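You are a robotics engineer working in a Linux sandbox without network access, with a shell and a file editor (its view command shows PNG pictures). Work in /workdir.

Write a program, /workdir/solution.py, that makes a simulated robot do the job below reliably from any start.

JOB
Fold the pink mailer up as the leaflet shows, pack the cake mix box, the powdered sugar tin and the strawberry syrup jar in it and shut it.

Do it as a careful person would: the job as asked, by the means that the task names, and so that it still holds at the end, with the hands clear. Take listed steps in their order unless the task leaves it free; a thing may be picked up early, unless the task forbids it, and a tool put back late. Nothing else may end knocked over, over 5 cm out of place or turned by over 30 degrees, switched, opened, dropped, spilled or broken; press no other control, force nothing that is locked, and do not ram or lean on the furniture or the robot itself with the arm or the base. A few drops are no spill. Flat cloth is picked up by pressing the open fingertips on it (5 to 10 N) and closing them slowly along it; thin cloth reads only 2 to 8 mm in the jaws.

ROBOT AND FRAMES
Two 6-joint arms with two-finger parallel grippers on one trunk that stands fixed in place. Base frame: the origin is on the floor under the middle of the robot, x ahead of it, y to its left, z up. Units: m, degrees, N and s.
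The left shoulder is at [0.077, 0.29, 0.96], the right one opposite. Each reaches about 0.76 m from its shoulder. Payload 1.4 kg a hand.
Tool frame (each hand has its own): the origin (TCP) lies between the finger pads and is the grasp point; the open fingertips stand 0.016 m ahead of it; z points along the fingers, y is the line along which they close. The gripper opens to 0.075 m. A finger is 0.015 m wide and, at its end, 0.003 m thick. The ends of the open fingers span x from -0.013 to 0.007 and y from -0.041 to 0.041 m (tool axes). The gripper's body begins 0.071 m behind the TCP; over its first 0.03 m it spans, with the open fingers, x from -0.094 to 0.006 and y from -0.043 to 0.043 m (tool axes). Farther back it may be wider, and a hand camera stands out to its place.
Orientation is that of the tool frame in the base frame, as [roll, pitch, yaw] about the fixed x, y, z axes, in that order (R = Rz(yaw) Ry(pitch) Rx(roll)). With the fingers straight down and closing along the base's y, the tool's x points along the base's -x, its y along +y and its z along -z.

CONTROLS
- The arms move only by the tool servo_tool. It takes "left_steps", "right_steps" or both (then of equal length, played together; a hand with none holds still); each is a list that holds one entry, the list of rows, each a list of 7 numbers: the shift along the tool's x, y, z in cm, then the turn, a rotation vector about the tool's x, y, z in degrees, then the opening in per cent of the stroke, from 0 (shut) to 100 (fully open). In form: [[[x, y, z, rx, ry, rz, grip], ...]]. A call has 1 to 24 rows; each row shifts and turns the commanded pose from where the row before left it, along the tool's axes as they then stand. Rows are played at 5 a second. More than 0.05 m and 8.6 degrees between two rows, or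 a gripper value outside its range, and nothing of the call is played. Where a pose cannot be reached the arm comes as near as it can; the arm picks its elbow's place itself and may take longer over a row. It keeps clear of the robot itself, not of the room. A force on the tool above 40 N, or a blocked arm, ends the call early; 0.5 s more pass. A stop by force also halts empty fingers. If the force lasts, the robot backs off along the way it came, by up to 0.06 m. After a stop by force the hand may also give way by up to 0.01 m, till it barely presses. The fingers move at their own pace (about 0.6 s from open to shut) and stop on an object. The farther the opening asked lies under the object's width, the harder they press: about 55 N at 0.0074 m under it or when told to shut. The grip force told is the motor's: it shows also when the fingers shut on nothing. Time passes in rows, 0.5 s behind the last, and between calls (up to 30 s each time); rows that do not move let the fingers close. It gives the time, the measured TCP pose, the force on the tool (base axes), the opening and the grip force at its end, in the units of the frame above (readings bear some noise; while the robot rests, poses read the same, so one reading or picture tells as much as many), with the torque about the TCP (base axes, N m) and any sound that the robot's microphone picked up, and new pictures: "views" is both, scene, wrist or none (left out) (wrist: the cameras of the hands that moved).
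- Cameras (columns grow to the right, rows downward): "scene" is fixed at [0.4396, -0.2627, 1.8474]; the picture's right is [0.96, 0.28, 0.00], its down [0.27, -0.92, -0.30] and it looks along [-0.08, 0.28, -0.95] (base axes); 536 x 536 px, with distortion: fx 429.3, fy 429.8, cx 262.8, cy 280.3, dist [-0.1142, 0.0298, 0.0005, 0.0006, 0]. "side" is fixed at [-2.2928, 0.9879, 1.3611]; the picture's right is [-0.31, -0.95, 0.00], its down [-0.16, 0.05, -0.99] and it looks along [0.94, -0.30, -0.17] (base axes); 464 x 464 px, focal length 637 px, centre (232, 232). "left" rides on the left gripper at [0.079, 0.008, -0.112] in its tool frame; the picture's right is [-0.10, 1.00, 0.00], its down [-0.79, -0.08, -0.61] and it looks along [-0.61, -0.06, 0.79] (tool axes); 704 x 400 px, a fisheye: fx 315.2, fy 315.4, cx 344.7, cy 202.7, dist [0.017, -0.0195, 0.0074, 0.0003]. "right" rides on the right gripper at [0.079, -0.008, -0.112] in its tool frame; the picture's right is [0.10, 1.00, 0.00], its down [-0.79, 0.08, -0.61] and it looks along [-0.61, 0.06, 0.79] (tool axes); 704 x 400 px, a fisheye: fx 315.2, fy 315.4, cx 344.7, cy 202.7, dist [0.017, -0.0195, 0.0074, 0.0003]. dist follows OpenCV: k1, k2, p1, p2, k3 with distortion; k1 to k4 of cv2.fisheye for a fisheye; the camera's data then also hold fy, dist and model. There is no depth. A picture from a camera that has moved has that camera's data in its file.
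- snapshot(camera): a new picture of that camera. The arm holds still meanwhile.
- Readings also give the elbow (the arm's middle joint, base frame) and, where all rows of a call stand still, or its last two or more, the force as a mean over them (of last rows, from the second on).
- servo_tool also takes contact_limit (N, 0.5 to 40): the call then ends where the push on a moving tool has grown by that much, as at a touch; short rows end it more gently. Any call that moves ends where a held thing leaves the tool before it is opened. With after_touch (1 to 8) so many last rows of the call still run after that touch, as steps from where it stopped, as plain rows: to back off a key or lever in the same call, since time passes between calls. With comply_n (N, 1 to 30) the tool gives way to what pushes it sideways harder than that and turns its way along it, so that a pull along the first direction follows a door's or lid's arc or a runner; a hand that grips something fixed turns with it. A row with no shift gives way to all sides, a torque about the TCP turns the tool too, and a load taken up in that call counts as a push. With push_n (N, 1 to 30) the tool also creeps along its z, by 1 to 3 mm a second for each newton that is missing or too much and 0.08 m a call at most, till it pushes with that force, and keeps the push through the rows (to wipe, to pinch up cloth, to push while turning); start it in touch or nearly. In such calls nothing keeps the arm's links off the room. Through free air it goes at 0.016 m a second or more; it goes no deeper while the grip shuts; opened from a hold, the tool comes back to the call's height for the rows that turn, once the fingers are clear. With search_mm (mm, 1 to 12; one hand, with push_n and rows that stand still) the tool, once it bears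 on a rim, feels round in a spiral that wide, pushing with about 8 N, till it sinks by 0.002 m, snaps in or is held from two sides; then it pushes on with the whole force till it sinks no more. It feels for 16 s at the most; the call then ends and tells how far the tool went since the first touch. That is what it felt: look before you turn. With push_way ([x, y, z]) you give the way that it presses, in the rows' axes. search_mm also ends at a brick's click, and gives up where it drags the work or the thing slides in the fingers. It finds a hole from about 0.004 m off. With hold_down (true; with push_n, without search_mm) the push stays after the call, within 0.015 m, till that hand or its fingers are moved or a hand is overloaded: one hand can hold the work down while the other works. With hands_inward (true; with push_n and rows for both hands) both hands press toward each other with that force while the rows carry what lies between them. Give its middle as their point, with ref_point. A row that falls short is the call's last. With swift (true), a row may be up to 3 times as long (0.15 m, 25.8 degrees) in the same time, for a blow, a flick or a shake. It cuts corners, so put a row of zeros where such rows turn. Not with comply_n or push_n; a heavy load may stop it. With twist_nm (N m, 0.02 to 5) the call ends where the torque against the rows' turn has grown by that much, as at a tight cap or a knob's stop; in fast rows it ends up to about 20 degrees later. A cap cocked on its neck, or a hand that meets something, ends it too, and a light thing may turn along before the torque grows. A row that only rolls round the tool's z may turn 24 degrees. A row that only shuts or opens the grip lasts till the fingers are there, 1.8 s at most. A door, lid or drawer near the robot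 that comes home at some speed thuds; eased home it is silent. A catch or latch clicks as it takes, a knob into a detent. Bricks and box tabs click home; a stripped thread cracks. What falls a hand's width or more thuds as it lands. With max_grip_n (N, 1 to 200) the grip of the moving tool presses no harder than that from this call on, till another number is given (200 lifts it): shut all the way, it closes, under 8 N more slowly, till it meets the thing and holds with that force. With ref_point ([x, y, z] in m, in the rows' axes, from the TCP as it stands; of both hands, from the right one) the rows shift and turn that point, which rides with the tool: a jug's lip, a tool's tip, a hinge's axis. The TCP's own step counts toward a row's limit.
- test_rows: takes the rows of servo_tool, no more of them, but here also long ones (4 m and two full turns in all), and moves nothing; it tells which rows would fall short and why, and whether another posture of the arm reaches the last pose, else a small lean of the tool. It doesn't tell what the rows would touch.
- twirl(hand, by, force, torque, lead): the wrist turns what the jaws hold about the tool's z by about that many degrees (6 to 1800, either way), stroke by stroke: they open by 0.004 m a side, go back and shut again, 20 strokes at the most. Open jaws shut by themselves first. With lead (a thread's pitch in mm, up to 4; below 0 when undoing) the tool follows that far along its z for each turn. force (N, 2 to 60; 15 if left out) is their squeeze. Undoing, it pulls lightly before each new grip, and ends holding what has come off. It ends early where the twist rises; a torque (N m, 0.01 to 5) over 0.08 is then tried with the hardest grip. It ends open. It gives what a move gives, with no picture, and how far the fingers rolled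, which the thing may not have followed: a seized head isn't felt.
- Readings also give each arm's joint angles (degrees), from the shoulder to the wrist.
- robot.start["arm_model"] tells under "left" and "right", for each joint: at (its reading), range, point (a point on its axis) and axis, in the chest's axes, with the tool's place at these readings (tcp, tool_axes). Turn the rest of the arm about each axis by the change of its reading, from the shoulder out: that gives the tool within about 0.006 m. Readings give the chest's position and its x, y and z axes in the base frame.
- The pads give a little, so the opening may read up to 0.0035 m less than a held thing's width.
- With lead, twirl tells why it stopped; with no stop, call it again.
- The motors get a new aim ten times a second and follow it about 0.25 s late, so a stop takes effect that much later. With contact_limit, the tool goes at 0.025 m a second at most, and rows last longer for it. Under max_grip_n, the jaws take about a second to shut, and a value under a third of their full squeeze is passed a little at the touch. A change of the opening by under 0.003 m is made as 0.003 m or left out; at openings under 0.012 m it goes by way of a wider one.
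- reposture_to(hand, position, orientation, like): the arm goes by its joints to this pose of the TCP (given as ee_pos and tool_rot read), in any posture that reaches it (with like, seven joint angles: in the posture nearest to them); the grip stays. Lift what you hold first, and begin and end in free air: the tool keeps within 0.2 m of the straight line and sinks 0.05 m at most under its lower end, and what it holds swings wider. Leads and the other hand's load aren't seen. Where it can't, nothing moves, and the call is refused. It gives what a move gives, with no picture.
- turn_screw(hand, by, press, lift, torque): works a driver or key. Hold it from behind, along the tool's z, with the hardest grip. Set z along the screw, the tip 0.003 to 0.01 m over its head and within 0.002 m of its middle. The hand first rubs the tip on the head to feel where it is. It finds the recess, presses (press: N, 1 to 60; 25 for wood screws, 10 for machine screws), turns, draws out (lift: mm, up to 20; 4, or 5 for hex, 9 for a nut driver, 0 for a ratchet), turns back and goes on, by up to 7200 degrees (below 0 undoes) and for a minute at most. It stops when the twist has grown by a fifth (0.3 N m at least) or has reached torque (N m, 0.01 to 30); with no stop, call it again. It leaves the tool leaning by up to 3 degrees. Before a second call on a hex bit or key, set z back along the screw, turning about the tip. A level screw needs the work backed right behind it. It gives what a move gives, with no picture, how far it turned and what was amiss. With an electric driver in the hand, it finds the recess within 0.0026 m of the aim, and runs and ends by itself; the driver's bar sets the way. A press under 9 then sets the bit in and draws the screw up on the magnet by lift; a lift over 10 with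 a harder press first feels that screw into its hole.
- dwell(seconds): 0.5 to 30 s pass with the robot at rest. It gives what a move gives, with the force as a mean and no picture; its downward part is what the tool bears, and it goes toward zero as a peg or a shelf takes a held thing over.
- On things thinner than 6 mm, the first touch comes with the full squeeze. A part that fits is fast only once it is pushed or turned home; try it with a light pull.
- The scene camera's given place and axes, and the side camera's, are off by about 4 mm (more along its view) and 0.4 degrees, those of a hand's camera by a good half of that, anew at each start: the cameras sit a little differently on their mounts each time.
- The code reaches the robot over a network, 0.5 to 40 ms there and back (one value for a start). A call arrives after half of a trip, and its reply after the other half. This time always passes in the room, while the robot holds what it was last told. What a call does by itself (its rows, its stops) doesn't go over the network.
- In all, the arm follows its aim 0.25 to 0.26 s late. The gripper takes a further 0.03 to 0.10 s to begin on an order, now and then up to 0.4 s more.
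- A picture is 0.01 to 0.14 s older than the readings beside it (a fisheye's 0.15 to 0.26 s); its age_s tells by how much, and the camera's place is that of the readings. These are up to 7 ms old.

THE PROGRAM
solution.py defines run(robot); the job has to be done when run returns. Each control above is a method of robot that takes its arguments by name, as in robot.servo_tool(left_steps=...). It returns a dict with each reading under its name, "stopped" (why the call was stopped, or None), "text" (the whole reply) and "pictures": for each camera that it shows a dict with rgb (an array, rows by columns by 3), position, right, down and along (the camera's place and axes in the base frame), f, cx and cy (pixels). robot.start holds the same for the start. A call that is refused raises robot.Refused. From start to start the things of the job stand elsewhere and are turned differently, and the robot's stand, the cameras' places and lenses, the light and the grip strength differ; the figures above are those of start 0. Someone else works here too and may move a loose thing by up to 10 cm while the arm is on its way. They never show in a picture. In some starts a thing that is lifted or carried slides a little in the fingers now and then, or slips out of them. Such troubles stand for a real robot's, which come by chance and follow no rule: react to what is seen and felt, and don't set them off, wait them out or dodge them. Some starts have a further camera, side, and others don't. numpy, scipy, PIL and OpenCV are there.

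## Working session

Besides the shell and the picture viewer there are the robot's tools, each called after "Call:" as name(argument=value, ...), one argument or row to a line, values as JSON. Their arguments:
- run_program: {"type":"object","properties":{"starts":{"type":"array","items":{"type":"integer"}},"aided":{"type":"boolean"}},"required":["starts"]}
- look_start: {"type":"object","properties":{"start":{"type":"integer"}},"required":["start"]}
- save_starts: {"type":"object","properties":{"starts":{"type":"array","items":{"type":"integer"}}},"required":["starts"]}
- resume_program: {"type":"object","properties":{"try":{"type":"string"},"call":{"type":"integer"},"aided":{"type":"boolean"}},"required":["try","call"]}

Start 0 reads:
t: 0.0
left_ee_pos: [0.306, 0.1262, 0.951]
left_tool_rot: [-179.3, -0.3, 179.4]
left_force: [0.5, 0.1, -0.1]
left_ft_torque: [0.01, 0.01, -0.01]
left_gripper_width: 0.0751
left_grip_force: 0.1
left_joint angles: [30.6, 14.7, 0.0, 94.5, 70.7, 89.2, 30.0]
left_elbow: [0.135, 0.2559, 1.2149]
right_ee_pos: [0.2694, -0.4524, 0.986]
right_tool_rot: [179.7, -0.7, 179.2]
right_force: [0.8, -0.7, -0.1]
right_ft_torque: [-0.04, 0.01, 0.0]
right_gripper_width: 0.0751
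right_grip_force: 0.1
right_joint angles: [-31.1, 5.9, 0.0, 97.1, 77.8, 90.1, -30.3]
right_elbow: [0.0999, -0.324, 1.2228]
chest position: [-0.0001, 0.0, 0.9599]
chest axes: [[1.0, 0.0, 0.0], [0.0, 1.0, 0.0], [0.0, 0.0, 1.0]]
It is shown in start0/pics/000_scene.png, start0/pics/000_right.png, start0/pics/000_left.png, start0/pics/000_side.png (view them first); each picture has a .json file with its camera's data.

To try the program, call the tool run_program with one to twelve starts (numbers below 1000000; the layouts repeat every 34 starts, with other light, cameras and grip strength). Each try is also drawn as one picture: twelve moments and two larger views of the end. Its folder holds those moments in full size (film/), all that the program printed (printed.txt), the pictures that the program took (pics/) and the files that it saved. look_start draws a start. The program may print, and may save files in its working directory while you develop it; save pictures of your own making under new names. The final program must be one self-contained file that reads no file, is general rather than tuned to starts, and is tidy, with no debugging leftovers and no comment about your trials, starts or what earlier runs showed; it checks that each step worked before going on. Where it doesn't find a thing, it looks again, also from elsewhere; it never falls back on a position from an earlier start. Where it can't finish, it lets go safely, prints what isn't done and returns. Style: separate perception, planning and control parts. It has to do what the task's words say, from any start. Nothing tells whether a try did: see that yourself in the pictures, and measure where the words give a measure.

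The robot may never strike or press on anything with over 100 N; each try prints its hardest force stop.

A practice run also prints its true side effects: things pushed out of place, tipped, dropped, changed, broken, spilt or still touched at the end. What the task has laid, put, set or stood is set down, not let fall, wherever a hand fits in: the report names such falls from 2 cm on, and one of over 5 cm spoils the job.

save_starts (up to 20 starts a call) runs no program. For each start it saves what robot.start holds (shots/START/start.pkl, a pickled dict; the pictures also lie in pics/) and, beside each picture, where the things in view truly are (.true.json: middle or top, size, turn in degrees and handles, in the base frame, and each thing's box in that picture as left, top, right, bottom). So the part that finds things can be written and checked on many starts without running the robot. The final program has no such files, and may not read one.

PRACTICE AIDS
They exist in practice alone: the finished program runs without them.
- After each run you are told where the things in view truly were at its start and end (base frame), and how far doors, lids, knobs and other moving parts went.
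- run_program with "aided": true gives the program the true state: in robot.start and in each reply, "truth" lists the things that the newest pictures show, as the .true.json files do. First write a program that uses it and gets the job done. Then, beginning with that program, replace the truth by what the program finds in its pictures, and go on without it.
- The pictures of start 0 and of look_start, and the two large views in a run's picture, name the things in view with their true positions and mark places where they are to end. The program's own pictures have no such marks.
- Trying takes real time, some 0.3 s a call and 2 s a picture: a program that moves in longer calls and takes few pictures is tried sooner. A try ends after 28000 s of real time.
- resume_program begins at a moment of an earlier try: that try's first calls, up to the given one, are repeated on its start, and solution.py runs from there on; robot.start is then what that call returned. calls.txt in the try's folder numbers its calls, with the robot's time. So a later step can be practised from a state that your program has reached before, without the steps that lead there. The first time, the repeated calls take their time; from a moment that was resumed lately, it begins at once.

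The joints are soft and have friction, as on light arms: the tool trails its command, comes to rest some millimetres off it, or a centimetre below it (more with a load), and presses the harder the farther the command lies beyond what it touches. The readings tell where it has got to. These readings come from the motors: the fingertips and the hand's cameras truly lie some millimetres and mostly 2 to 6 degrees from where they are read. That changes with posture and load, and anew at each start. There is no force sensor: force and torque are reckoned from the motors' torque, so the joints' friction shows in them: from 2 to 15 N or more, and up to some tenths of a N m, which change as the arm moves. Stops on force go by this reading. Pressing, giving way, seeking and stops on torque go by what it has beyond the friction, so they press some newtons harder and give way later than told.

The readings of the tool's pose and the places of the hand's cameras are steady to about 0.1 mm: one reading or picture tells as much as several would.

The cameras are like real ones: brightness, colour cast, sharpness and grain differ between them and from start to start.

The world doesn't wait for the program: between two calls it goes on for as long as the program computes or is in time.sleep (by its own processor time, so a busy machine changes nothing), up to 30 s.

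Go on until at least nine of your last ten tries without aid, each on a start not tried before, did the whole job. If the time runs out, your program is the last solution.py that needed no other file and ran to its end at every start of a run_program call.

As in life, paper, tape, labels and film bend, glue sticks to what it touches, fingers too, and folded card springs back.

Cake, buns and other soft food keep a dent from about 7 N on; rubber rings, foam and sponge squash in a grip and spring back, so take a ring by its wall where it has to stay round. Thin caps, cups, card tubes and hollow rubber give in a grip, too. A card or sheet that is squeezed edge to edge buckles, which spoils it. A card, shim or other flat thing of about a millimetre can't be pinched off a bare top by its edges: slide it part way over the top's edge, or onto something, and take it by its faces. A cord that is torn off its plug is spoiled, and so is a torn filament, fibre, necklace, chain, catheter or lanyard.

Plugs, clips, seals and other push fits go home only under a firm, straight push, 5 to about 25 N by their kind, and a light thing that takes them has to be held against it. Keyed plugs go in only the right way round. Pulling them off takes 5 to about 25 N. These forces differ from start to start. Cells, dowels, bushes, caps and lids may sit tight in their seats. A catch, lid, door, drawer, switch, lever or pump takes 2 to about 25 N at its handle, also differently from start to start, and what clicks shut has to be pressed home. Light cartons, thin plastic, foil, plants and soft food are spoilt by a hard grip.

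```bash
cd /workdir; ls -laR . | head -50; nproc; free -g; python3 -c "import cv2, scipy, numpy; print(cv2.__version__, scipy.__version__, numpy.__version__)"; pip list 2>/dev/null
```

```text
.:
total 16
drwxr-xr-x  4 agent agent 4096 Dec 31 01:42 .
drwxr-xr-x 22 root  root  4096 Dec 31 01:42 ..
drwxr-xr-x  2 agent agent 4096 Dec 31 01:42 pics
drwxr-xr-x  3 agent agent 4096 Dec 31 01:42 start0

./pics:
total 8
drwxr-xr-x 2 agent agent 4096 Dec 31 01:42 .
drwxr-xr-x 4 agent agent 4096 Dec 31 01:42 ..

./start0:
total 12
drwxr-xr-x 3 agent agent 4096 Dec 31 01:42 .
drwxr-xr-x 4 agent agent 4096 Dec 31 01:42 ..
drwxr-xr-x 2 agent agent 4096 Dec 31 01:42 pics

./start0/pics:
total 1452
drwxr-xr-x 2 agent agent   4096 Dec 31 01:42 .
drwxr-xr-x 3 agent agent   4096 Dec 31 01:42 ..
-rw-r--r-- 1 agent agent    275 Jan  1  1970 000_left.json
-rw-r--r-- 1 agent agent 387216 Jan  1  1970 000_left.png
-rw-r--r-- 1 agent agent    274 Jan  1  1970 000_right.json
-rw-r--r-- 1 agent agent 317883 Jan  1  1970 000_right.png
-rw-r--r-- 1 agent agent    274 Jan  1  1970 000_scene.json
-rw-r--r-- 1 agent agent 411190 Jan  1  1970 000_scene.png
-rw-r--r-- 1 agent agent    198 Jan  1  1970 000_side.json
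-rw-r--r-- 1 agent agent 336077 Jan  1  1970 000_side.png
2
               total        used        free      shared  buff/cache   available
Mem:               3           0           3           0           0           3
Swap:              0           0           0
4.12.0 1.16.1 2.3.5
```

View /workdir/start0/pics/000_scene.png

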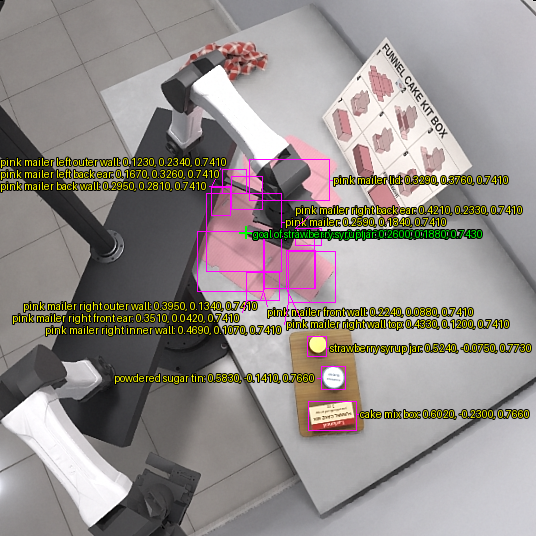

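View /workdir/start0/pics/000_right.png

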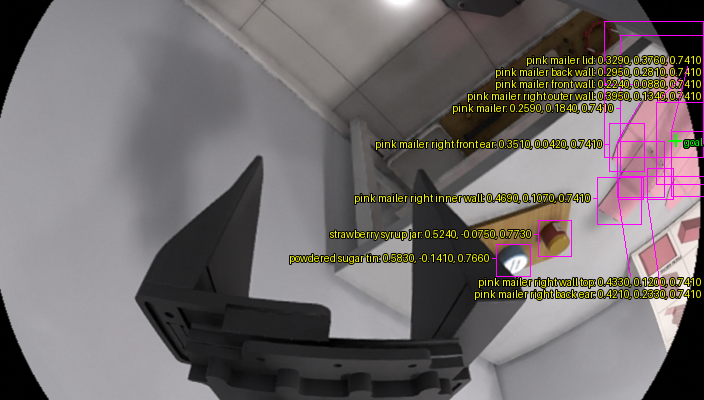

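View /workdir/start0/pics/000_left.png

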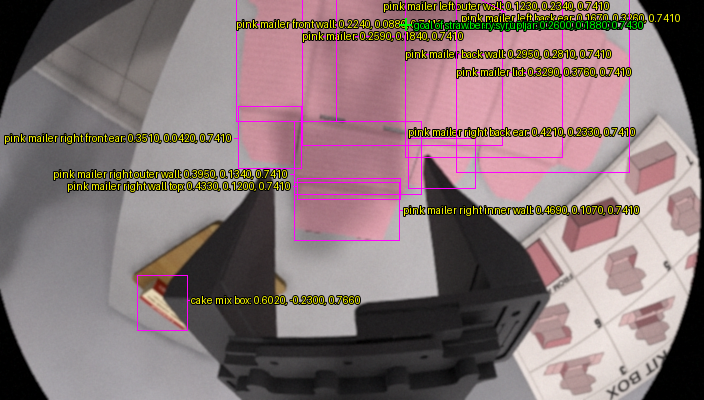

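View /workdir/start0/pics/000_side.png

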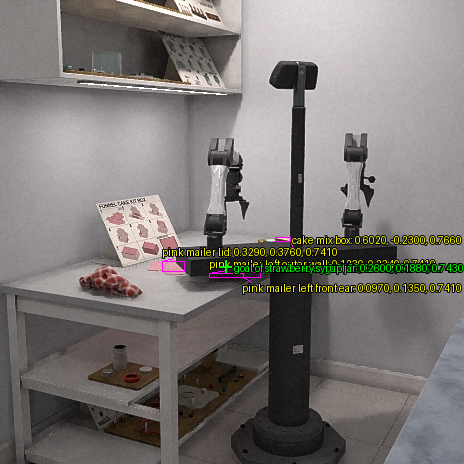

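Call:
save_starts(
  starts=[0,1,2,3,4,5,6,7,8,9,10,11,12,13,14,15,16],
)

```text
shots/0: start.pkl, pics/000_scene.true.json, pics/000_right.true.json, pics/000_left.true.json, pics/000_side.true.json
shots/1: start.pkl, pics/000_scene.true.json, pics/000_right.true.json, pics/000_left.true.json, pics/000_side.true.json
shots/2: start.pkl, pics/000_scene.true.json, pics/000_right.true.json, pics/000_left.true.json, pics/000_side.true.json
shots/3: start.pkl, pics/000_scene.true.json, pics/000_right.true.json, pics/000_left.true.json, pics/000_side.true.json
shots/4: start.pkl, pics/000_scene.true.json, pics/000_right.true.json, pics/000_left.true.json, pics/000_side.true.json
shots/5: start.pkl, pics/000_scene.true.json, pics/000_right.true.json, pics/000_left.true.json, pics/000_side.true.json
shots/6: start.pkl, pics/000_scene.true.json, pics/000_right.true.json, pics/000_left.true.json, pics/000_side.true.json
shots/7: start.pkl, pics/000_scene.true.json, pics/000_right.true.json, pics/000_left.true.json, pics/000_side.true.json
shots/8: start.pkl, pics/000_scene.true.json, pics/000_right.true.json, pics/000_left.true.json, pics/000_side.true.json
shots/9: start.pkl, pics/000_scene.true.json, pics/000_right.true.json, pics/000_left.true.json, pics/000_side.true.json
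shots/10: start.pkl, pics/000_scene.true.json, pics/000_right.true.json, pics/000_left.true.json, pics/000_side.true.json
shots/11: start.pkl, pics/000_scene.true.json, pics/000_right.true.json, pics/000_left.true.json, pics/000_side.true.json
shots/12: start.pkl, pics/000_scene.true.json, pics/000_right.true.json, pics/000_left.true.json, pics/000_side.true.json
shots/13: start.pkl, pics/000_scene.true.json, pics/000_right.true.json, pics/000_left.true.json, pics/000_side.true.json
shots/14: start.pkl, pics/000_scene.true.json, pics/000_right.true.json, pics/000_left.true.json, pics/000_side.true.json
shots/15: start.pkl, pics/000_scene.true.json, pics/000_right.true.json, pics/000_left.true.json, pics/000_side.true.json
shots/16: start.pkl, pics/000_scene.true.json, pics/000_right.true.json, pics/000_left.true.json, pics/000_side.true.json
```

Call:
save_starts(
  starts=[17,18,19,20,21,22,23,24,25,26,27,28,29,30,31,32,33],
)

```text
shots/17: start.pkl, pics/000_scene.true.json, pics/000_right.true.json, pics/000_left.true.json, pics/000_side.true.json
shots/18: start.pkl, pics/000_scene.true.json, pics/000_right.true.json, pics/000_left.true.json, pics/000_side.true.json
shots/19: start.pkl, pics/000_scene.true.json, pics/000_right.true.json, pics/000_left.true.json, pics/000_side.true.json
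shots/20: start.pkl, pics/000_scene.true.json, pics/000_right.true.json, pics/000_left.true.json, pics/000_side.true.json
shots/21: start.pkl, pics/000_scene.true.json, pics/000_right.true.json, pics/000_left.true.json, pics/000_side.true.json
shots/22: start.pkl, pics/000_scene.true.json, pics/000_right.true.json, pics/000_left.true.json, pics/000_side.true.json
shots/23: start.pkl, pics/000_scene.true.json, pics/000_right.true.json, pics/000_left.true.json, pics/000_side.true.json
shots/24: start.pkl, pics/000_scene.true.json, pics/000_right.true.json, pics/000_left.true.json, pics/000_side.true.json
shots/25: start.pkl, pics/000_scene.true.json, pics/000_right.true.json, pics/000_left.true.json, pics/000_side.true.json
shots/26: start.pkl, pics/000_scene.true.json, pics/000_right.true.json, pics/000_left.true.json, pics/000_side.true.json
shots/27: start.pkl, pics/000_scene.true.json, pics/000_right.true.json, pics/000_left.true.json, pics/000_side.true.json
shots/28: start.pkl, pics/000_scene.true.json, pics/000_right.true.json, pics/000_left.true.json, pics/000_side.true.json
shots/29: start.pkl, pics/000_scene.true.json, pics/000_right.true.json, pics/000_left.true.json, pics/000_side.true.json
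shots/30: start.pkl, pics/000_scene.true.json, pics/000_right.true.json, pics/000_left.true.json, pics/000_side.true.json
shots/31: start.pkl, pics/000_scene.true.json, pics/000_right.true.json, pics/000_left.true.json, pics/000_side.true.json
shots/32: start.pkl, pics/000_scene.true.json, pics/000_right.true.json, pics/000_left.true.json, pics/000_side.true.json
shots/33: start.pkl, pics/000_scene.true.json, pics/000_right.true.json, pics/000_left.true.json, pics/000_side.true.json
```

```bash
cd /workdir; ls shots/0 shots/0/pics; cat shots/0/pics/000_scene.true.json; echo; cat shots/0/pics/000_scene.json; echo; cat shots/0/pics/000_left.json; python3 -c "
import pickle, numpy as np
s=pickle.load(open('shots/0/start.pkl','rb'))
for k,v in s.items():
    if k=='pictures':
        for c,p in v.items(): print(c,{a:(b.shape if a=='rgb' else b) for a,b in p.items()})
    else: print(k,':',v)
"
```

```text
shots/0:
pics
start.pkl

shots/0/pics:
000_left.json
000_left.png
000_left.true.json
000_right.json
000_right.png
000_right.true.json
000_scene.json
000_scene.png
000_scene.true.json
000_side.json
000_side.png
000_side.true.json
{"time_s": 0.0, "things": [{"name": "pink mailer", "centre": [0.259, 0.184, 0.741], "size": [0.216, 0.133, 0.003], "yaw": -20.0, "tilt": 0, "foot_top_z": [0.74, 0.743], "box": [206, 193, 281, 271]}, {"name": "cake mix box", "centre": [0.602, -0.23, 0.766], "size": [0.105, 0.054, 0.028], "yaw": -155.0, "tilt": 0, "foot_top_z": [0.752, 0.78], "box": [308, 401, 356, 430]}, {"name": "pink mailer inside", "top": [0.26, 0.188, 0.743], "size": [0.172, 0.106], "yaw": -20.0}, {"name": "powdered sugar tin", "centre": [0.583, -0.141, 0.766], "size": [0.055, 0.055, 0.028], "yaw": -170.0, "tilt": 0, "foot_top_z": [0.752, 0.78], "box": [321, 366, 345, 389]}, {"name":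 "strawberry syrup jar", "centre": [0.524, -0.075, 0.773], "size": [0.045, 0.045, 0.043], "yaw": -158.0, "tilt": 0, "foot_top_z": [0.752, 0.795], "box": [307, 336, 326, 356]}, {"name": "pink mailer right outer wall", "centre": [0.395, 0.134, 0.741], "moves": "turns", "axis": [-0.34, -0.94, 0.0], "pivot": [0.361, 0.147, 0.741], "now": 0.0, "shut_open": [90.0, 0.0], "box": [264, 236, 314, 288]}, {"name": "pink mailer front wall", "centre": [0.224, 0.088, 0.741], "moves": "turns", "axis": [-0.94, 0.34, 0.0], "pivot": [0.236, 0.122, 0.741], "now": 0.0, "shut_open": [90.0, 0.0], "box": [197, 231, 263, 291]}, {"name": "pink mailer right front ear", "centre": [0.351, 0.042, 0.741], "handles": [[0.375, 0.037, 0.741]], "moves": "turns", "axis": [-0.34, -0.94, 0.0], "pivot": [0.322, 0.05, 0.741], "now": -0.0, "shut_open": [90.0, 0.0], "box": [246, 272, 279, 300]}, {"name": "pink mailer right wall top", "centre": [0.433, 0.12, 0.741], "moves": "turns", "axis": [-0.34, -0.94, 0.0], "pivot": [0.429, 0.122, 0.741], "now": 0.0, "shut_open": [90.0, 0.0], "box": [286, 250, 315, 288]}, {"name": "pink mailer back wall", "centre": [0.295, 0.281, 0.741], "moves": "turns", "axis": [0.94, -0.34, 0.0], "pivot": [0.282, 0.246, 0.741], "now": -0.0, "shut_open": [90.0, 0.0], "box": [231, 176, 262, 209]}, {"name": "pink mailer right back ear", "centre": [0.421, 0.233, 0.741], "handles": [[0.442, 0.221, 0.741]], "moves": "turns", "axis": [-0.34, -0.94, 0.0], "pivot": [0.393, 0.245, 0.741], "now": 0.0, "shut_open": [90.0, 0.0], "box": [295, 228, 321, 245]}, {"name": "pink mailer right inner wall", "centre": [0.469, 0.107, 0.741], "handles": [[0.496, 0.097, 0.741]], "moves": "turns", "axis": [-0.34, -0.94, 0.0], "pivot": [0.436, 0.119, 0.741], "now": 0.0, "shut_open": [90.0, 0.0], "box": [288, 251, 335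, 302]}, {"name": "pink mailer left outer wall", "centre": [0.123, 0.234, 0.741], "moves": "turns", "axis": [0.34, 0.94, 0.0], "pivot": [0.157, 0.221, 0.741], "now": 0.0, "shut_open": [90.0, 0.0], "box": [211, 187, 230, 215]}, {"name": "pink mailer left front ear", "centre": [0.097, 0.135, 0.741], "handles": [[0.076, 0.147, 0.741]], "moves": "turns", "axis": [0.34, 0.94, 0.0], "pivot": [0.125, 0.123, 0.741], "now": -0.0, "shut_open": [90.0, 0.0]}, {"name": "pink mailer left back ear", "centre": [0.167, 0.326, 0.741], "handles": [[0.143, 0.331, 0.741]], "moves": "turns", "axis": [0.34, 0.94, 0.0], "pivot": [0.196, 0.318, 0.741], "now": 0.0, "shut_open": [90.0, 0.0], "box": [222, 169, 246, 193]}, {"name": "pink mailer lid", "centre": [0.329, 0.376, 0.741], "moves": "turns", "axis": [0.94, -0.34, 0.0], "pivot": [0.307, 0.315, 0.741], "now": 0.0, "shut_open": [90.0, 0.0], "box": [249, 159, 329, 200]}]}
{"position": [0.4396, -0.2627, 1.8474], "right": [0.9606, 0.2779, 0.0], "down": [0.2654, -0.9174, -0.2965], "along": [-0.0824, 0.2848, -0.955], "f": 429.3, "cx": 262.8, "cy": 280.3, "fy": 429.8, "dist": [-0.1142, 0.0298, 0.0005, 0.0006, 0], "model": "radial", "age_s": 0.04}
{"position": [0.2267, 0.1359, 1.0625], "right": [0.1071, 0.9941, -0.0128], "down": [0.7905, -0.0773, 0.6076], "along": [0.6031, -0.0752, -0.7942], "f": 315.2, "cx": 344.7, "cy": 202.7, "fy": 315.4, "dist": [0.017, -0.0195, 0.0074, 0.0003], "model": "fisheye", "age_s": 0.218}stopped : None
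text : t: 0.0
left_ee_pos: [0.306, 0.1262, 0.951]
left_tool_rot: [-179.3, -0.3, 179.4]
left_force: [0.5, 0.1, -0.1]
left_ft_torque: [0.01, 0.01, -0.01]
left_gripper_width: 0.0751
left_grip_force: 0.1
left_joint angles: [30.6, 14.7, 0.0, 94.5, 70.7, 89.2, 30.0]
left_elbow: [0.135, 0.2559, 1.2149]
right_ee_pos: [0.2694, -0.4524, 0.986]
right_tool_rot: [179.7, -0.7, 179.2]
right_force: [0.8, -0.7, -0.1]
right_ft_torque: [-0.04, 0.01, 0.0]
right_gripper_width: 0.0751
right_grip_force: 0.1
right_joint angles: [-31.1, 5.9, 0.0, 97.1, 77.8, 90.1, -30.3]
right_elbow: [0.0999, -0.324, 1.2228]
chest position: [-0.0001, 0.0, 0.9599]
chest axes: [[1.0, 0.0, 0.0], [0.0, 1.0, 0.0], [0.0, 0.0, 1.0]]
t : 0.0
left_ee_pos : [0.306, 0.1262, 0.951]
left_tool_rot : [-179.3, -0.3, 179.4]
left_force : [0.5, 0.1, -0.1]
left_ft_torque : [0.01, 0.01, -0.01]
left_gripper_width : 0.0751
left_grip_force : 0.1
left_joint angles : [30.6, 14.7, 0.0, 94.5, 70.7, 89.2, 30.0]
left_elbow : [0.135, 0.2559, 1.2149]
right_ee_pos : [0.2694, -0.4524, 0.986]
right_tool_rot : [179.7, -0.7, 179.2]
right_force : [0.8, -0.7, -0.1]
right_ft_torque : [-0.04, 0.01, 0.0]
right_gripper_width : 0.0751
right_grip_force : 0.1
right_joint angles : [-31.1, 5.9, 0.0, 97.1, 77.8, 90.1, -30.3]
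right_elbow : [0.0999, -0.324, 1.2228]
chest position : [-0.0001, 0.0, 0.9599]
chest axes : [[1.0, 0.0, 0.0], [0.0, 1.0, 0.0], [0.0, 0.0, 1.0]]
scene {'position': array([ 0.4396, -0.2627,  1.8474]), 'right': array([0.9606, 0.2779, 0.    ]), 'down': array([ 0.2654, -0.9174, -0.2965]), 'along': array([-0.0824,  0.2848, -0.955 ]), 'f': 429.3, 'cx': 262.8, 'cy': 280.3, 'fy': 429.8, 'dist': array([-0.1142,  0.0298,  0.0005,  0.0006,  0.    ]), 'model': 'radial', 'age_s': 0.04, 'rgb': (536, 536, 3)}
right {'position': array([ 0.1902, -0.4593,  1.0994]), 'right': array([-0.0846,  0.9964,  0.0074]), 'down': array([0.7965, 0.0632, 0.6014]), 'along': array([ 0.5988,  0.0567, -0.7989]), 'f': 315.2, 'cx': 344.7, 'cy': 202.7, 'fy': 315.4, 'dist': array([ 0.017 , -0.0195,  0.0074,  0.0003]), 'model': 'fisheye', 'age_s': 0.226, 'rgb': (400, 704, 3)}
left {'position': array([0.2267, 0.1359, 1.0625]), 'right': array([ 0.1071,  0.9941, -0.0128]), 'down': array([ 0.7905, -0.0773,  0.6076]), 'along': array([ 0.6031, -0.0752, -0.7942]), 'f': 315.2, 'cx': 344.7, 'cy': 202.7, 'fy': 315.4, 'dist': array([ 0.017 , -0.0195,  0.0074,  0.0003]), 'model': 'fisheye', 'age_s': 0.218, 'rgb': (400, 704, 3)}
side {'position': array([-2.2928,  0.9879,  1.3611]), 'right': array([-0.3089, -0.9511,  0.    ]), 'down': array([-0.1632,  0.053 , -0.9852]), 'along': array([ 0.937 , -0.3043, -0.1716]), 'f': 637.4, 'cx': 232.0, 'cy': 232.0, 'age_s': 0.038, 'rgb': (464, 464, 3)}
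arm_model : {'left': {'at': [30.64, 14.7, 0.0, 94.55, 70.67, 89.24, 30.01], 'range': [[-148.0, 173.0], [-88.0, 118.0], [0.0, 0.0], [2.0, 175.0], [-88.0, 88.0], [2.0, 178.0], [-118.0, 118.0]], 'point': [[0.06, 0.3, -0.0409], [0.0772, 0.2898, 0.0], [0.0772, 0.2898, 0.0], [0.1349, 0.2556, 0.2554], [0.3509, 0.1277, 0.2312], [0.385, 0.1075, 0.1573], [0.3508, 0.1272, 0.1219]], 'axis': [[0.0, 0.0, -1.0], [0.5096, 0.8604, 0.0], [0.0, 0.0, 0.0], [0.5096, 0.8604, 0.0], [0.5096, 0.8604, 0.0], [0.8604, -0.5096, 0.0014], [0.0056, 0.0121, 0.9999]], 'slides': [False, False, False, False, False, False, False], 'tcp': [0.3061, 0.1261, -0.0088], 'tool_axes': [[-0.9999, 0.011, 0.0054], [0.0109, 0.9999, -0.0121], [-0.0056, -0.0121, -0.9999]]}, 'right': {'at': [-31.08, 5.91, 0.0, 97.1, 77.77, 90.09, -30.28], 'range': [[-148.0, 173.0], [-88.0, 118.0], [0.0, 0.0], [2.0, 175.0], [-88.0, 88.0], [2.0, 178.0], [-118.0, 118.0]], 'point': [[0.06, -0.3, -0.0409], [0.0771, -0.3103, 0.0], [0.0771, -0.3103, 0.0], [0.1004, -0.3243, 0.2626], [0.3164, -0.4546, 0.2659], [0.3494, -0.4745, 0.1913], [0.3151, -0.4539, 0.1566]], 'axis': [[0.0, 0.0, 1.0], [0.5163, 0.8564, 0.0], [0.0, 0.0, 0.0], [0.5163, 0.8564, 0.0], [0.5163, 0.8564, 0.0], [-0.8563, 0.5163, 0.0138], [-0.0126, 0.0058, -0.9999]], 'slides': [False, False, False, False, False, False, False], 'tcp': [0.2695, -0.4525, 0.0261], 'tool_axes': [[-0.9998, 0.014, 0.0127], [0.014, 0.9999, 0.0056], [-0.0126, 0.0058, -0.9999]]}}
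```

```bash
cd /workdir; cat > /tmp/mont.py <<'E'
import sys
from PIL import Image, ImageDraw
def mont(files,out,cols,scale=1.0,labels=None):
    ims=[Image.open(f).convert('RGB') for f in files]
    w=int(max(i.width for i in ims)*scale);h=int(max(i.height for i in ims)*scale)
    rows=(len(ims)+cols-1)//cols
    M=Image.new('RGB',(w*cols,h*rows))
    for k,i in enumerate(ims):
        i=i.resize((int(i.width*scale),int(i.height*scale)),Image.LANCZOS)
        d=ImageDraw.Draw(i); d.text((3,3),labels[k] if labels else files[k][-28:],fill=(255,255,0))
        M.paste(i,((k%cols)*w,(k//cols)*h))
    M.save(out)
if __name__=='__main__':
    mont(sys.argv[4:],sys.argv[1],int(sys.argv[2]),float(sys.argv[3]))
E
mkdir -p tools v; cp /tmp/mont.py tools/; python3 tools/mont.py v/m1.png 4 0.8 $(for i in 0 1 2 3 4 5 6 7 8 9 10 11; do echo shots/$i/pics/000_scene.png; done); python3 tools/mont.py v/m2.png 4 0.8 $(for i in $(seq 12 23); do echo shots/$i/pics/000_scene.png; done);python3 tools/mont.py v/m3.png 4 0.8 $(for i in $(seq 24 33); do echo shots/$i/pics/000_scene.png; done)
python3 - <<'E'
import json,pickle,glob
for s in range(34):
    T={}
    for f in glob.glob(f'shots/{s}/pics/*.true.json'):
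        for t in json.load(open(f))['things']: T[t['name']]=t
    st=pickle.load(open(f'shots/{s}/start.pkl','rb'))
    def g(n):
        t=T.get(n); 
        return (t['centre'],t['size'],t['yaw']) if t else None
    print(s,g('pink mailer'),'|',g('cake mix box'),g('powdered sugar tin'),g('strawberry syrup jar'), list(st['pictures']))
E
```

```text
0 ([0.259, 0.184, 0.741], [0.216, 0.133, 0.003], -20.0) | ([0.602, -0.23, 0.766], [0.105, 0.054, 0.028], -155.0) ([0.583, -0.141, 0.766], [0.055, 0.055, 0.028], -170.0) ([0.524, -0.075, 0.773], [0.045, 0.045, 0.043], -158.0) ['scene', 'right', 'left', 'side']
1 ([0.374, 0.224, 0.741], [0.216, 0.133, 0.003], -109.0) | ([0.476, -0.15, 0.766], [0.105, 0.054, 0.028], 13.0) ([0.477, -0.242, 0.766], [0.055, 0.055, 0.028], -2.0) ([0.522, -0.318, 0.773], [0.045, 0.045, 0.043], 10.0) ['scene', 'right', 'left', 'side']
2 ([0.382, 0.114, 0.741], [0.216, 0.133, 0.003], -51.0) | ([0.739, -0.197, 0.766], [0.105, 0.054, 0.028], -159.0) ([0.726, -0.107, 0.766], [0.055, 0.055, 0.028], -174.0) ([0.672, -0.037, 0.773], [0.045, 0.045, 0.043], -162.0) ['scene', 'right', 'left', 'side']
3 ([0.352, 0.011, 0.741], [0.216, 0.133, 0.003], -45.0) | ([0.658, -0.267, 0.766], [0.105, 0.054, 0.028], 175.0) ([0.686, -0.18, 0.766], [0.055, 0.055, 0.028], 160.0) ([0.668, -0.094, 0.773], [0.045, 0.045, 0.043], 172.0) ['scene', 'right', 'left', 'side']
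4 ([0.375, 0.139, 0.741], [0.216, 0.133, 0.003], -79.0) | ([0.644, -0.194, 0.766], [0.105, 0.054, 0.028], -167.0) ([0.644, -0.102, 0.766], [0.055, 0.055, 0.028], 178.0) ([0.6, -0.026, 0.773], [0.045, 0.045, 0.043], -170.0) ['scene', 'right', 'left', 'side']
5 ([0.359, 0.242, 0.741], [0.216, 0.133, 0.003], -13.0) | ([0.599, -0.016, 0.766], [0.105, 0.054, 0.028], 28.0) ([0.624, -0.103, 0.766], [0.055, 0.055, 0.028], 13.0) ([0.686, -0.166, 0.773], [0.045, 0.045, 0.043], 25.0) ['scene', 'right', 'left', 'side']
6 ([0.278, 0.197, 0.741], [0.216, 0.133, 0.003], -61.0) | ([0.654, -0.024, 0.766], [0.105, 0.054, 0.028], -37.0) ([0.585, -0.083, 0.766], [0.055, 0.055, 0.028], -52.0) ([0.555, -0.166, 0.773], [0.045, 0.045, 0.043], -40.0) ['scene', 'right', 'left', 'side']
7 ([0.436, 0.226, 0.741], [0.216, 0.133, 0.003], -51.0) | ([0.542, -0.146, 0.766], [0.105, 0.054, 0.028], 39.0) ([0.583, -0.227, 0.766], [0.055, 0.055, 0.028], 24.0) ([0.656, -0.276, 0.773], [0.045, 0.045, 0.043], 36.0) ['scene', 'right', 'left', 'side']
8 ([0.304, 0.057, 0.741], [0.216, 0.133, 0.003], -64.0) | ([0.623, -0.114, 0.766], [0.105, 0.054, 0.028], 49.0) ([0.677, -0.187, 0.766], [0.055, 0.055, 0.028], 34.0) ([0.757, -0.223, 0.773], [0.045, 0.045, 0.043], 46.0) ['scene', 'right', 'left', 'side']
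9 ([0.295, 0.187, 0.741], [0.216, 0.133, 0.003], -71.0) | ([0.608, -0.085, 0.766], [0.105, 0.054, 0.028], 146.0) ([0.674, -0.022, 0.766], [0.055, 0.055, 0.028], 131.0) ([0.7, 0.062, 0.773], [0.045, 0.045, 0.043], 143.0) ['scene', 'right', 'left', 'side']
10 ([0.36, 0.146, 0.741], [0.216, 0.133, 0.003], -73.0) | ([0.542, -0.156, 0.766], [0.105, 0.054, 0.028], 54.0) ([0.603, -0.224, 0.766], [0.055, 0.055, 0.028], 39.0) ([0.686, -0.253, 0.773], [0.045, 0.045, 0.043], 51.0) ['scene', 'right', 'left', 'side']
11 ([0.367, 0.161, 0.741], [0.216, 0.133, 0.003], -62.0) | ([0.375, -0.173, 0.766], [0.105, 0.054, 0.028], 85.0) ([0.462, -0.2, 0.766], [0.055, 0.055, 0.028], 70.0) ([0.549, -0.182, 0.773], [0.045, 0.045, 0.043], 82.0) ['scene', 'right', 'left', 'side']
12 ([0.308, 0.157, 0.741], [0.216, 0.133, 0.003], -114.0) | ([0.571, -0.21, 0.766], [0.105, 0.054, 0.028], -106.0) ([0.491, -0.166, 0.766], [0.055, 0.055, 0.028], -121.0) ([0.403, -0.167, 0.773], [0.045, 0.045, 0.043], -109.0) ['scene', 'right', 'left', 'side']
13 ([0.332, 0.172, 0.741], [0.216, 0.133, 0.003], -31.0) | ([0.543, -0.098, 0.766], [0.105, 0.054, 0.028], 128.0) ([0.625, -0.059, 0.766], [0.055, 0.055, 0.028], 113.0) ([0.676, 0.014, 0.773], [0.045, 0.045, 0.043], 125.0) ['scene', 'right', 'left', 'side']
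14 ([0.386, 0.169, 0.741], [0.216, 0.133, 0.003], -80.0) | ([0.723, -0.099, 0.766], [0.105, 0.054, 0.028], -87.0) ([0.633, -0.084, 0.766], [0.055, 0.055, 0.028], -102.0) ([0.55, -0.114, 0.773], [0.045, 0.045, 0.043], -90.0) ['scene', 'right', 'left', 'side']
15 ([0.286, -0.096, 0.741], [0.216, 0.133, 0.003], -125.0) | ([0.467, -0.643, 0.766], [0.105, 0.054, 0.028], -139.0) ([0.423, -0.562, 0.766], [0.055, 0.055, 0.028], -154.0) ([0.349, -0.515, 0.773], [0.045, 0.045, 0.043], -142.0) ['scene', 'right', 'left', 'side']
16 ([0.349, 0.125, 0.741], [0.216, 0.133, 0.003], -63.0) | ([0.541, -0.138, 0.766], [0.105, 0.054, 0.028], 56.0) ([0.604, -0.204, 0.766], [0.055, 0.055, 0.028], 41.0) ([0.688, -0.231, 0.773], [0.045, 0.045, 0.043], 53.0) ['scene', 'right', 'left', 'side']
17 ([0.308, 0.098, 0.741], [0.216, 0.133, 0.003], -67.0) | ([0.693, -0.195, 0.766], [0.105, 0.054, 0.028], 166.0) ([0.733, -0.113, 0.766], [0.055, 0.055, 0.028], 151.0) ([0.729, -0.025, 0.773], [0.045, 0.045, 0.043], 163.0) ['scene', 'right', 'left', 'side']
18 ([0.355, 0.195, 0.741], [0.216, 0.133, 0.003], -121.0) | ([0.533, -0.245, 0.766], [0.105, 0.054, 0.028], -105.0) ([0.452, -0.203, 0.766], [0.055, 0.055, 0.028], -120.0) ([0.364, -0.205, 0.773], [0.045, 0.045, 0.043], -108.0) ['scene', 'right', 'left', 'side']
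19 ([0.376, 0.181, 0.741], [0.216, 0.133, 0.003], -23.0) | ([0.696, -0.214, 0.766], [0.105, 0.054, 0.028], 168.0) ([0.733, -0.131, 0.766], [0.055, 0.055, 0.028], 153.0) ([0.725, -0.043, 0.773], [0.045, 0.045, 0.043], 165.0) ['scene', 'right', 'left', 'side']
20 ([0.35, 0.194, 0.741], [0.216, 0.133, 0.003], -33.0) | ([0.698, -0.182, 0.766], [0.105, 0.054, 0.028], -167.0) ([0.697, -0.091, 0.766], [0.055, 0.055, 0.028], 178.0) ([0.653, -0.014, 0.773], [0.045, 0.045, 0.043], -170.0) ['scene', 'right', 'left', 'side']
21 ([0.426, 0.128, 0.741], [0.216, 0.133, 0.003], -39.0) | ([0.564, -0.183, 0.766], [0.105, 0.054, 0.028], 57.0) ([0.628, -0.248, 0.766], [0.055, 0.055, 0.028], 42.0) ([0.712, -0.273, 0.773], [0.045, 0.045, 0.043], 54.0) ['scene', 'right', 'left', 'side']
22 ([0.404, 0.204, 0.741], [0.216, 0.133, 0.003], -93.0) | ([0.551, -0.144, 0.766], [0.105, 0.054, 0.028], 13.0) ([0.552, -0.235, 0.766], [0.055, 0.055, 0.028], -2.0) ([0.596, -0.311, 0.773], [0.045, 0.045, 0.043], 10.0) ['scene', 'right', 'left', 'side']
23 ([0.419, 0.13, 0.741], [0.216, 0.133, 0.003], -23.0) | ([0.644, -0.18, 0.766], [0.105, 0.054, 0.028], 62.0) ([0.714, -0.239, 0.766], [0.055, 0.055, 0.028], 47.0) ([0.8, -0.256, 0.773], [0.045, 0.045, 0.043], 59.0) ['scene', 'right', 'left', 'side']
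24 ([0.32, 0.041, 0.741], [0.216, 0.133, 0.003], -39.0) | ([0.758, -0.232, 0.766], [0.105, 0.054, 0.028], -103.0) ([0.676, -0.193, 0.766], [0.055, 0.055, 0.028], -118.0) ([0.588, -0.2, 0.773], [0.045, 0.045, 0.043], -106.0) ['scene', 'right', 'left', 'side']
25 ([0.276, 0.188, 0.741], [0.216, 0.133, 0.003], -11.0) | ([0.64, -0.011, 0.766], [0.105, 0.054, 0.028], -29.0) ([0.579, -0.079, 0.766], [0.055, 0.055, 0.028], -44.0) ([0.56, -0.165, 0.773], [0.045, 0.045, 0.043], -32.0) ['scene', 'right', 'left', 'side']
26 ([0.353, 0.222, 0.741], [0.216, 0.133, 0.003], -105.0) | ([0.478, -0.144, 0.766], [0.105, 0.054, 0.028], -5.0) ([0.451, -0.231, 0.766], [0.055, 0.055, 0.028], -20.0) ([0.47, -0.318, 0.773], [0.045, 0.045, 0.043], -8.0) ['scene', 'right', 'left', 'side']
27 ([0.422, 0.249, 0.741], [0.216, 0.133, 0.003], -120.0) | ([0.392, -0.156, 0.766], [0.105, 0.054, 0.028], 32.0) ([0.423, -0.242, 0.766], [0.055, 0.055, 0.028], 17.0) ([0.489, -0.301, 0.773], [0.045, 0.045, 0.043], 29.0) ['scene', 'right', 'left', 'side']
28 ([0.364, 0.195, 0.741], [0.216, 0.133, 0.003], -72.0) | ([0.721, -0.126, 0.766], [0.105, 0.054, 0.028], -109.0) ([0.643, -0.078, 0.766], [0.055, 0.055, 0.028], -124.0) ([0.555, -0.075, 0.773], [0.045, 0.045, 0.043], -112.0) ['scene', 'right', 'left', 'side']
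29 ([0.373, -0.021, 0.741], [0.216, 0.133, 0.003], -95.0) | ([0.547, -0.507, 0.766], [0.105, 0.054, 0.028], -116.0) ([0.475, -0.45, 0.766], [0.055, 0.055, 0.028], -131.0) ([0.388, -0.436, 0.773], [0.045, 0.045, 0.043], -119.0) ['scene', 'right', 'left', 'side']
30 ([0.355, 0.043, 0.741], [0.216, 0.133, 0.003], -58.0) | ([0.681, -0.319, 0.766], [0.105, 0.054, 0.028], -163.0) ([0.673, -0.228, 0.766], [0.055, 0.055, 0.028], -178.0) ([0.623, -0.155, 0.773], [0.045, 0.045, 0.043], -166.0) ['scene', 'right', 'left', 'side']
31 ([0.301, 0.093, 0.741], [0.216, 0.133, 0.003], -24.0) | ([0.675, -0.232, 0.766], [0.105, 0.054, 0.028], -126.0) ([0.614, -0.164, 0.766], [0.055, 0.055, 0.028], -141.0) ([0.531, -0.135, 0.773], [0.045, 0.045, 0.043], -129.0) ['scene', 'right', 'left', 'side']
32 ([0.288, 0.105, 0.741], [0.216, 0.133, 0.003], -74.0) | ([0.575, -0.118, 0.766], [0.105, 0.054, 0.028], 70.0) ([0.652, -0.166, 0.766], [0.055, 0.055, 0.028], 55.0) ([0.74, -0.171, 0.773], [0.045, 0.045, 0.043], 67.0) ['scene', 'right', 'left', 'side']
33 ([0.324, 0.165, 0.741], [0.216, 0.133, 0.003], -49.0) | ([0.753, -0.171, 0.766], [0.105, 0.054, 0.028], -124.0) ([0.691, -0.104, 0.766], [0.055, 0.055, 0.028], -139.0) ([0.607, -0.078, 0.773], [0.045, 0.045, 0.043], -127.0) ['scene', 'right', 'left', 'side']
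```

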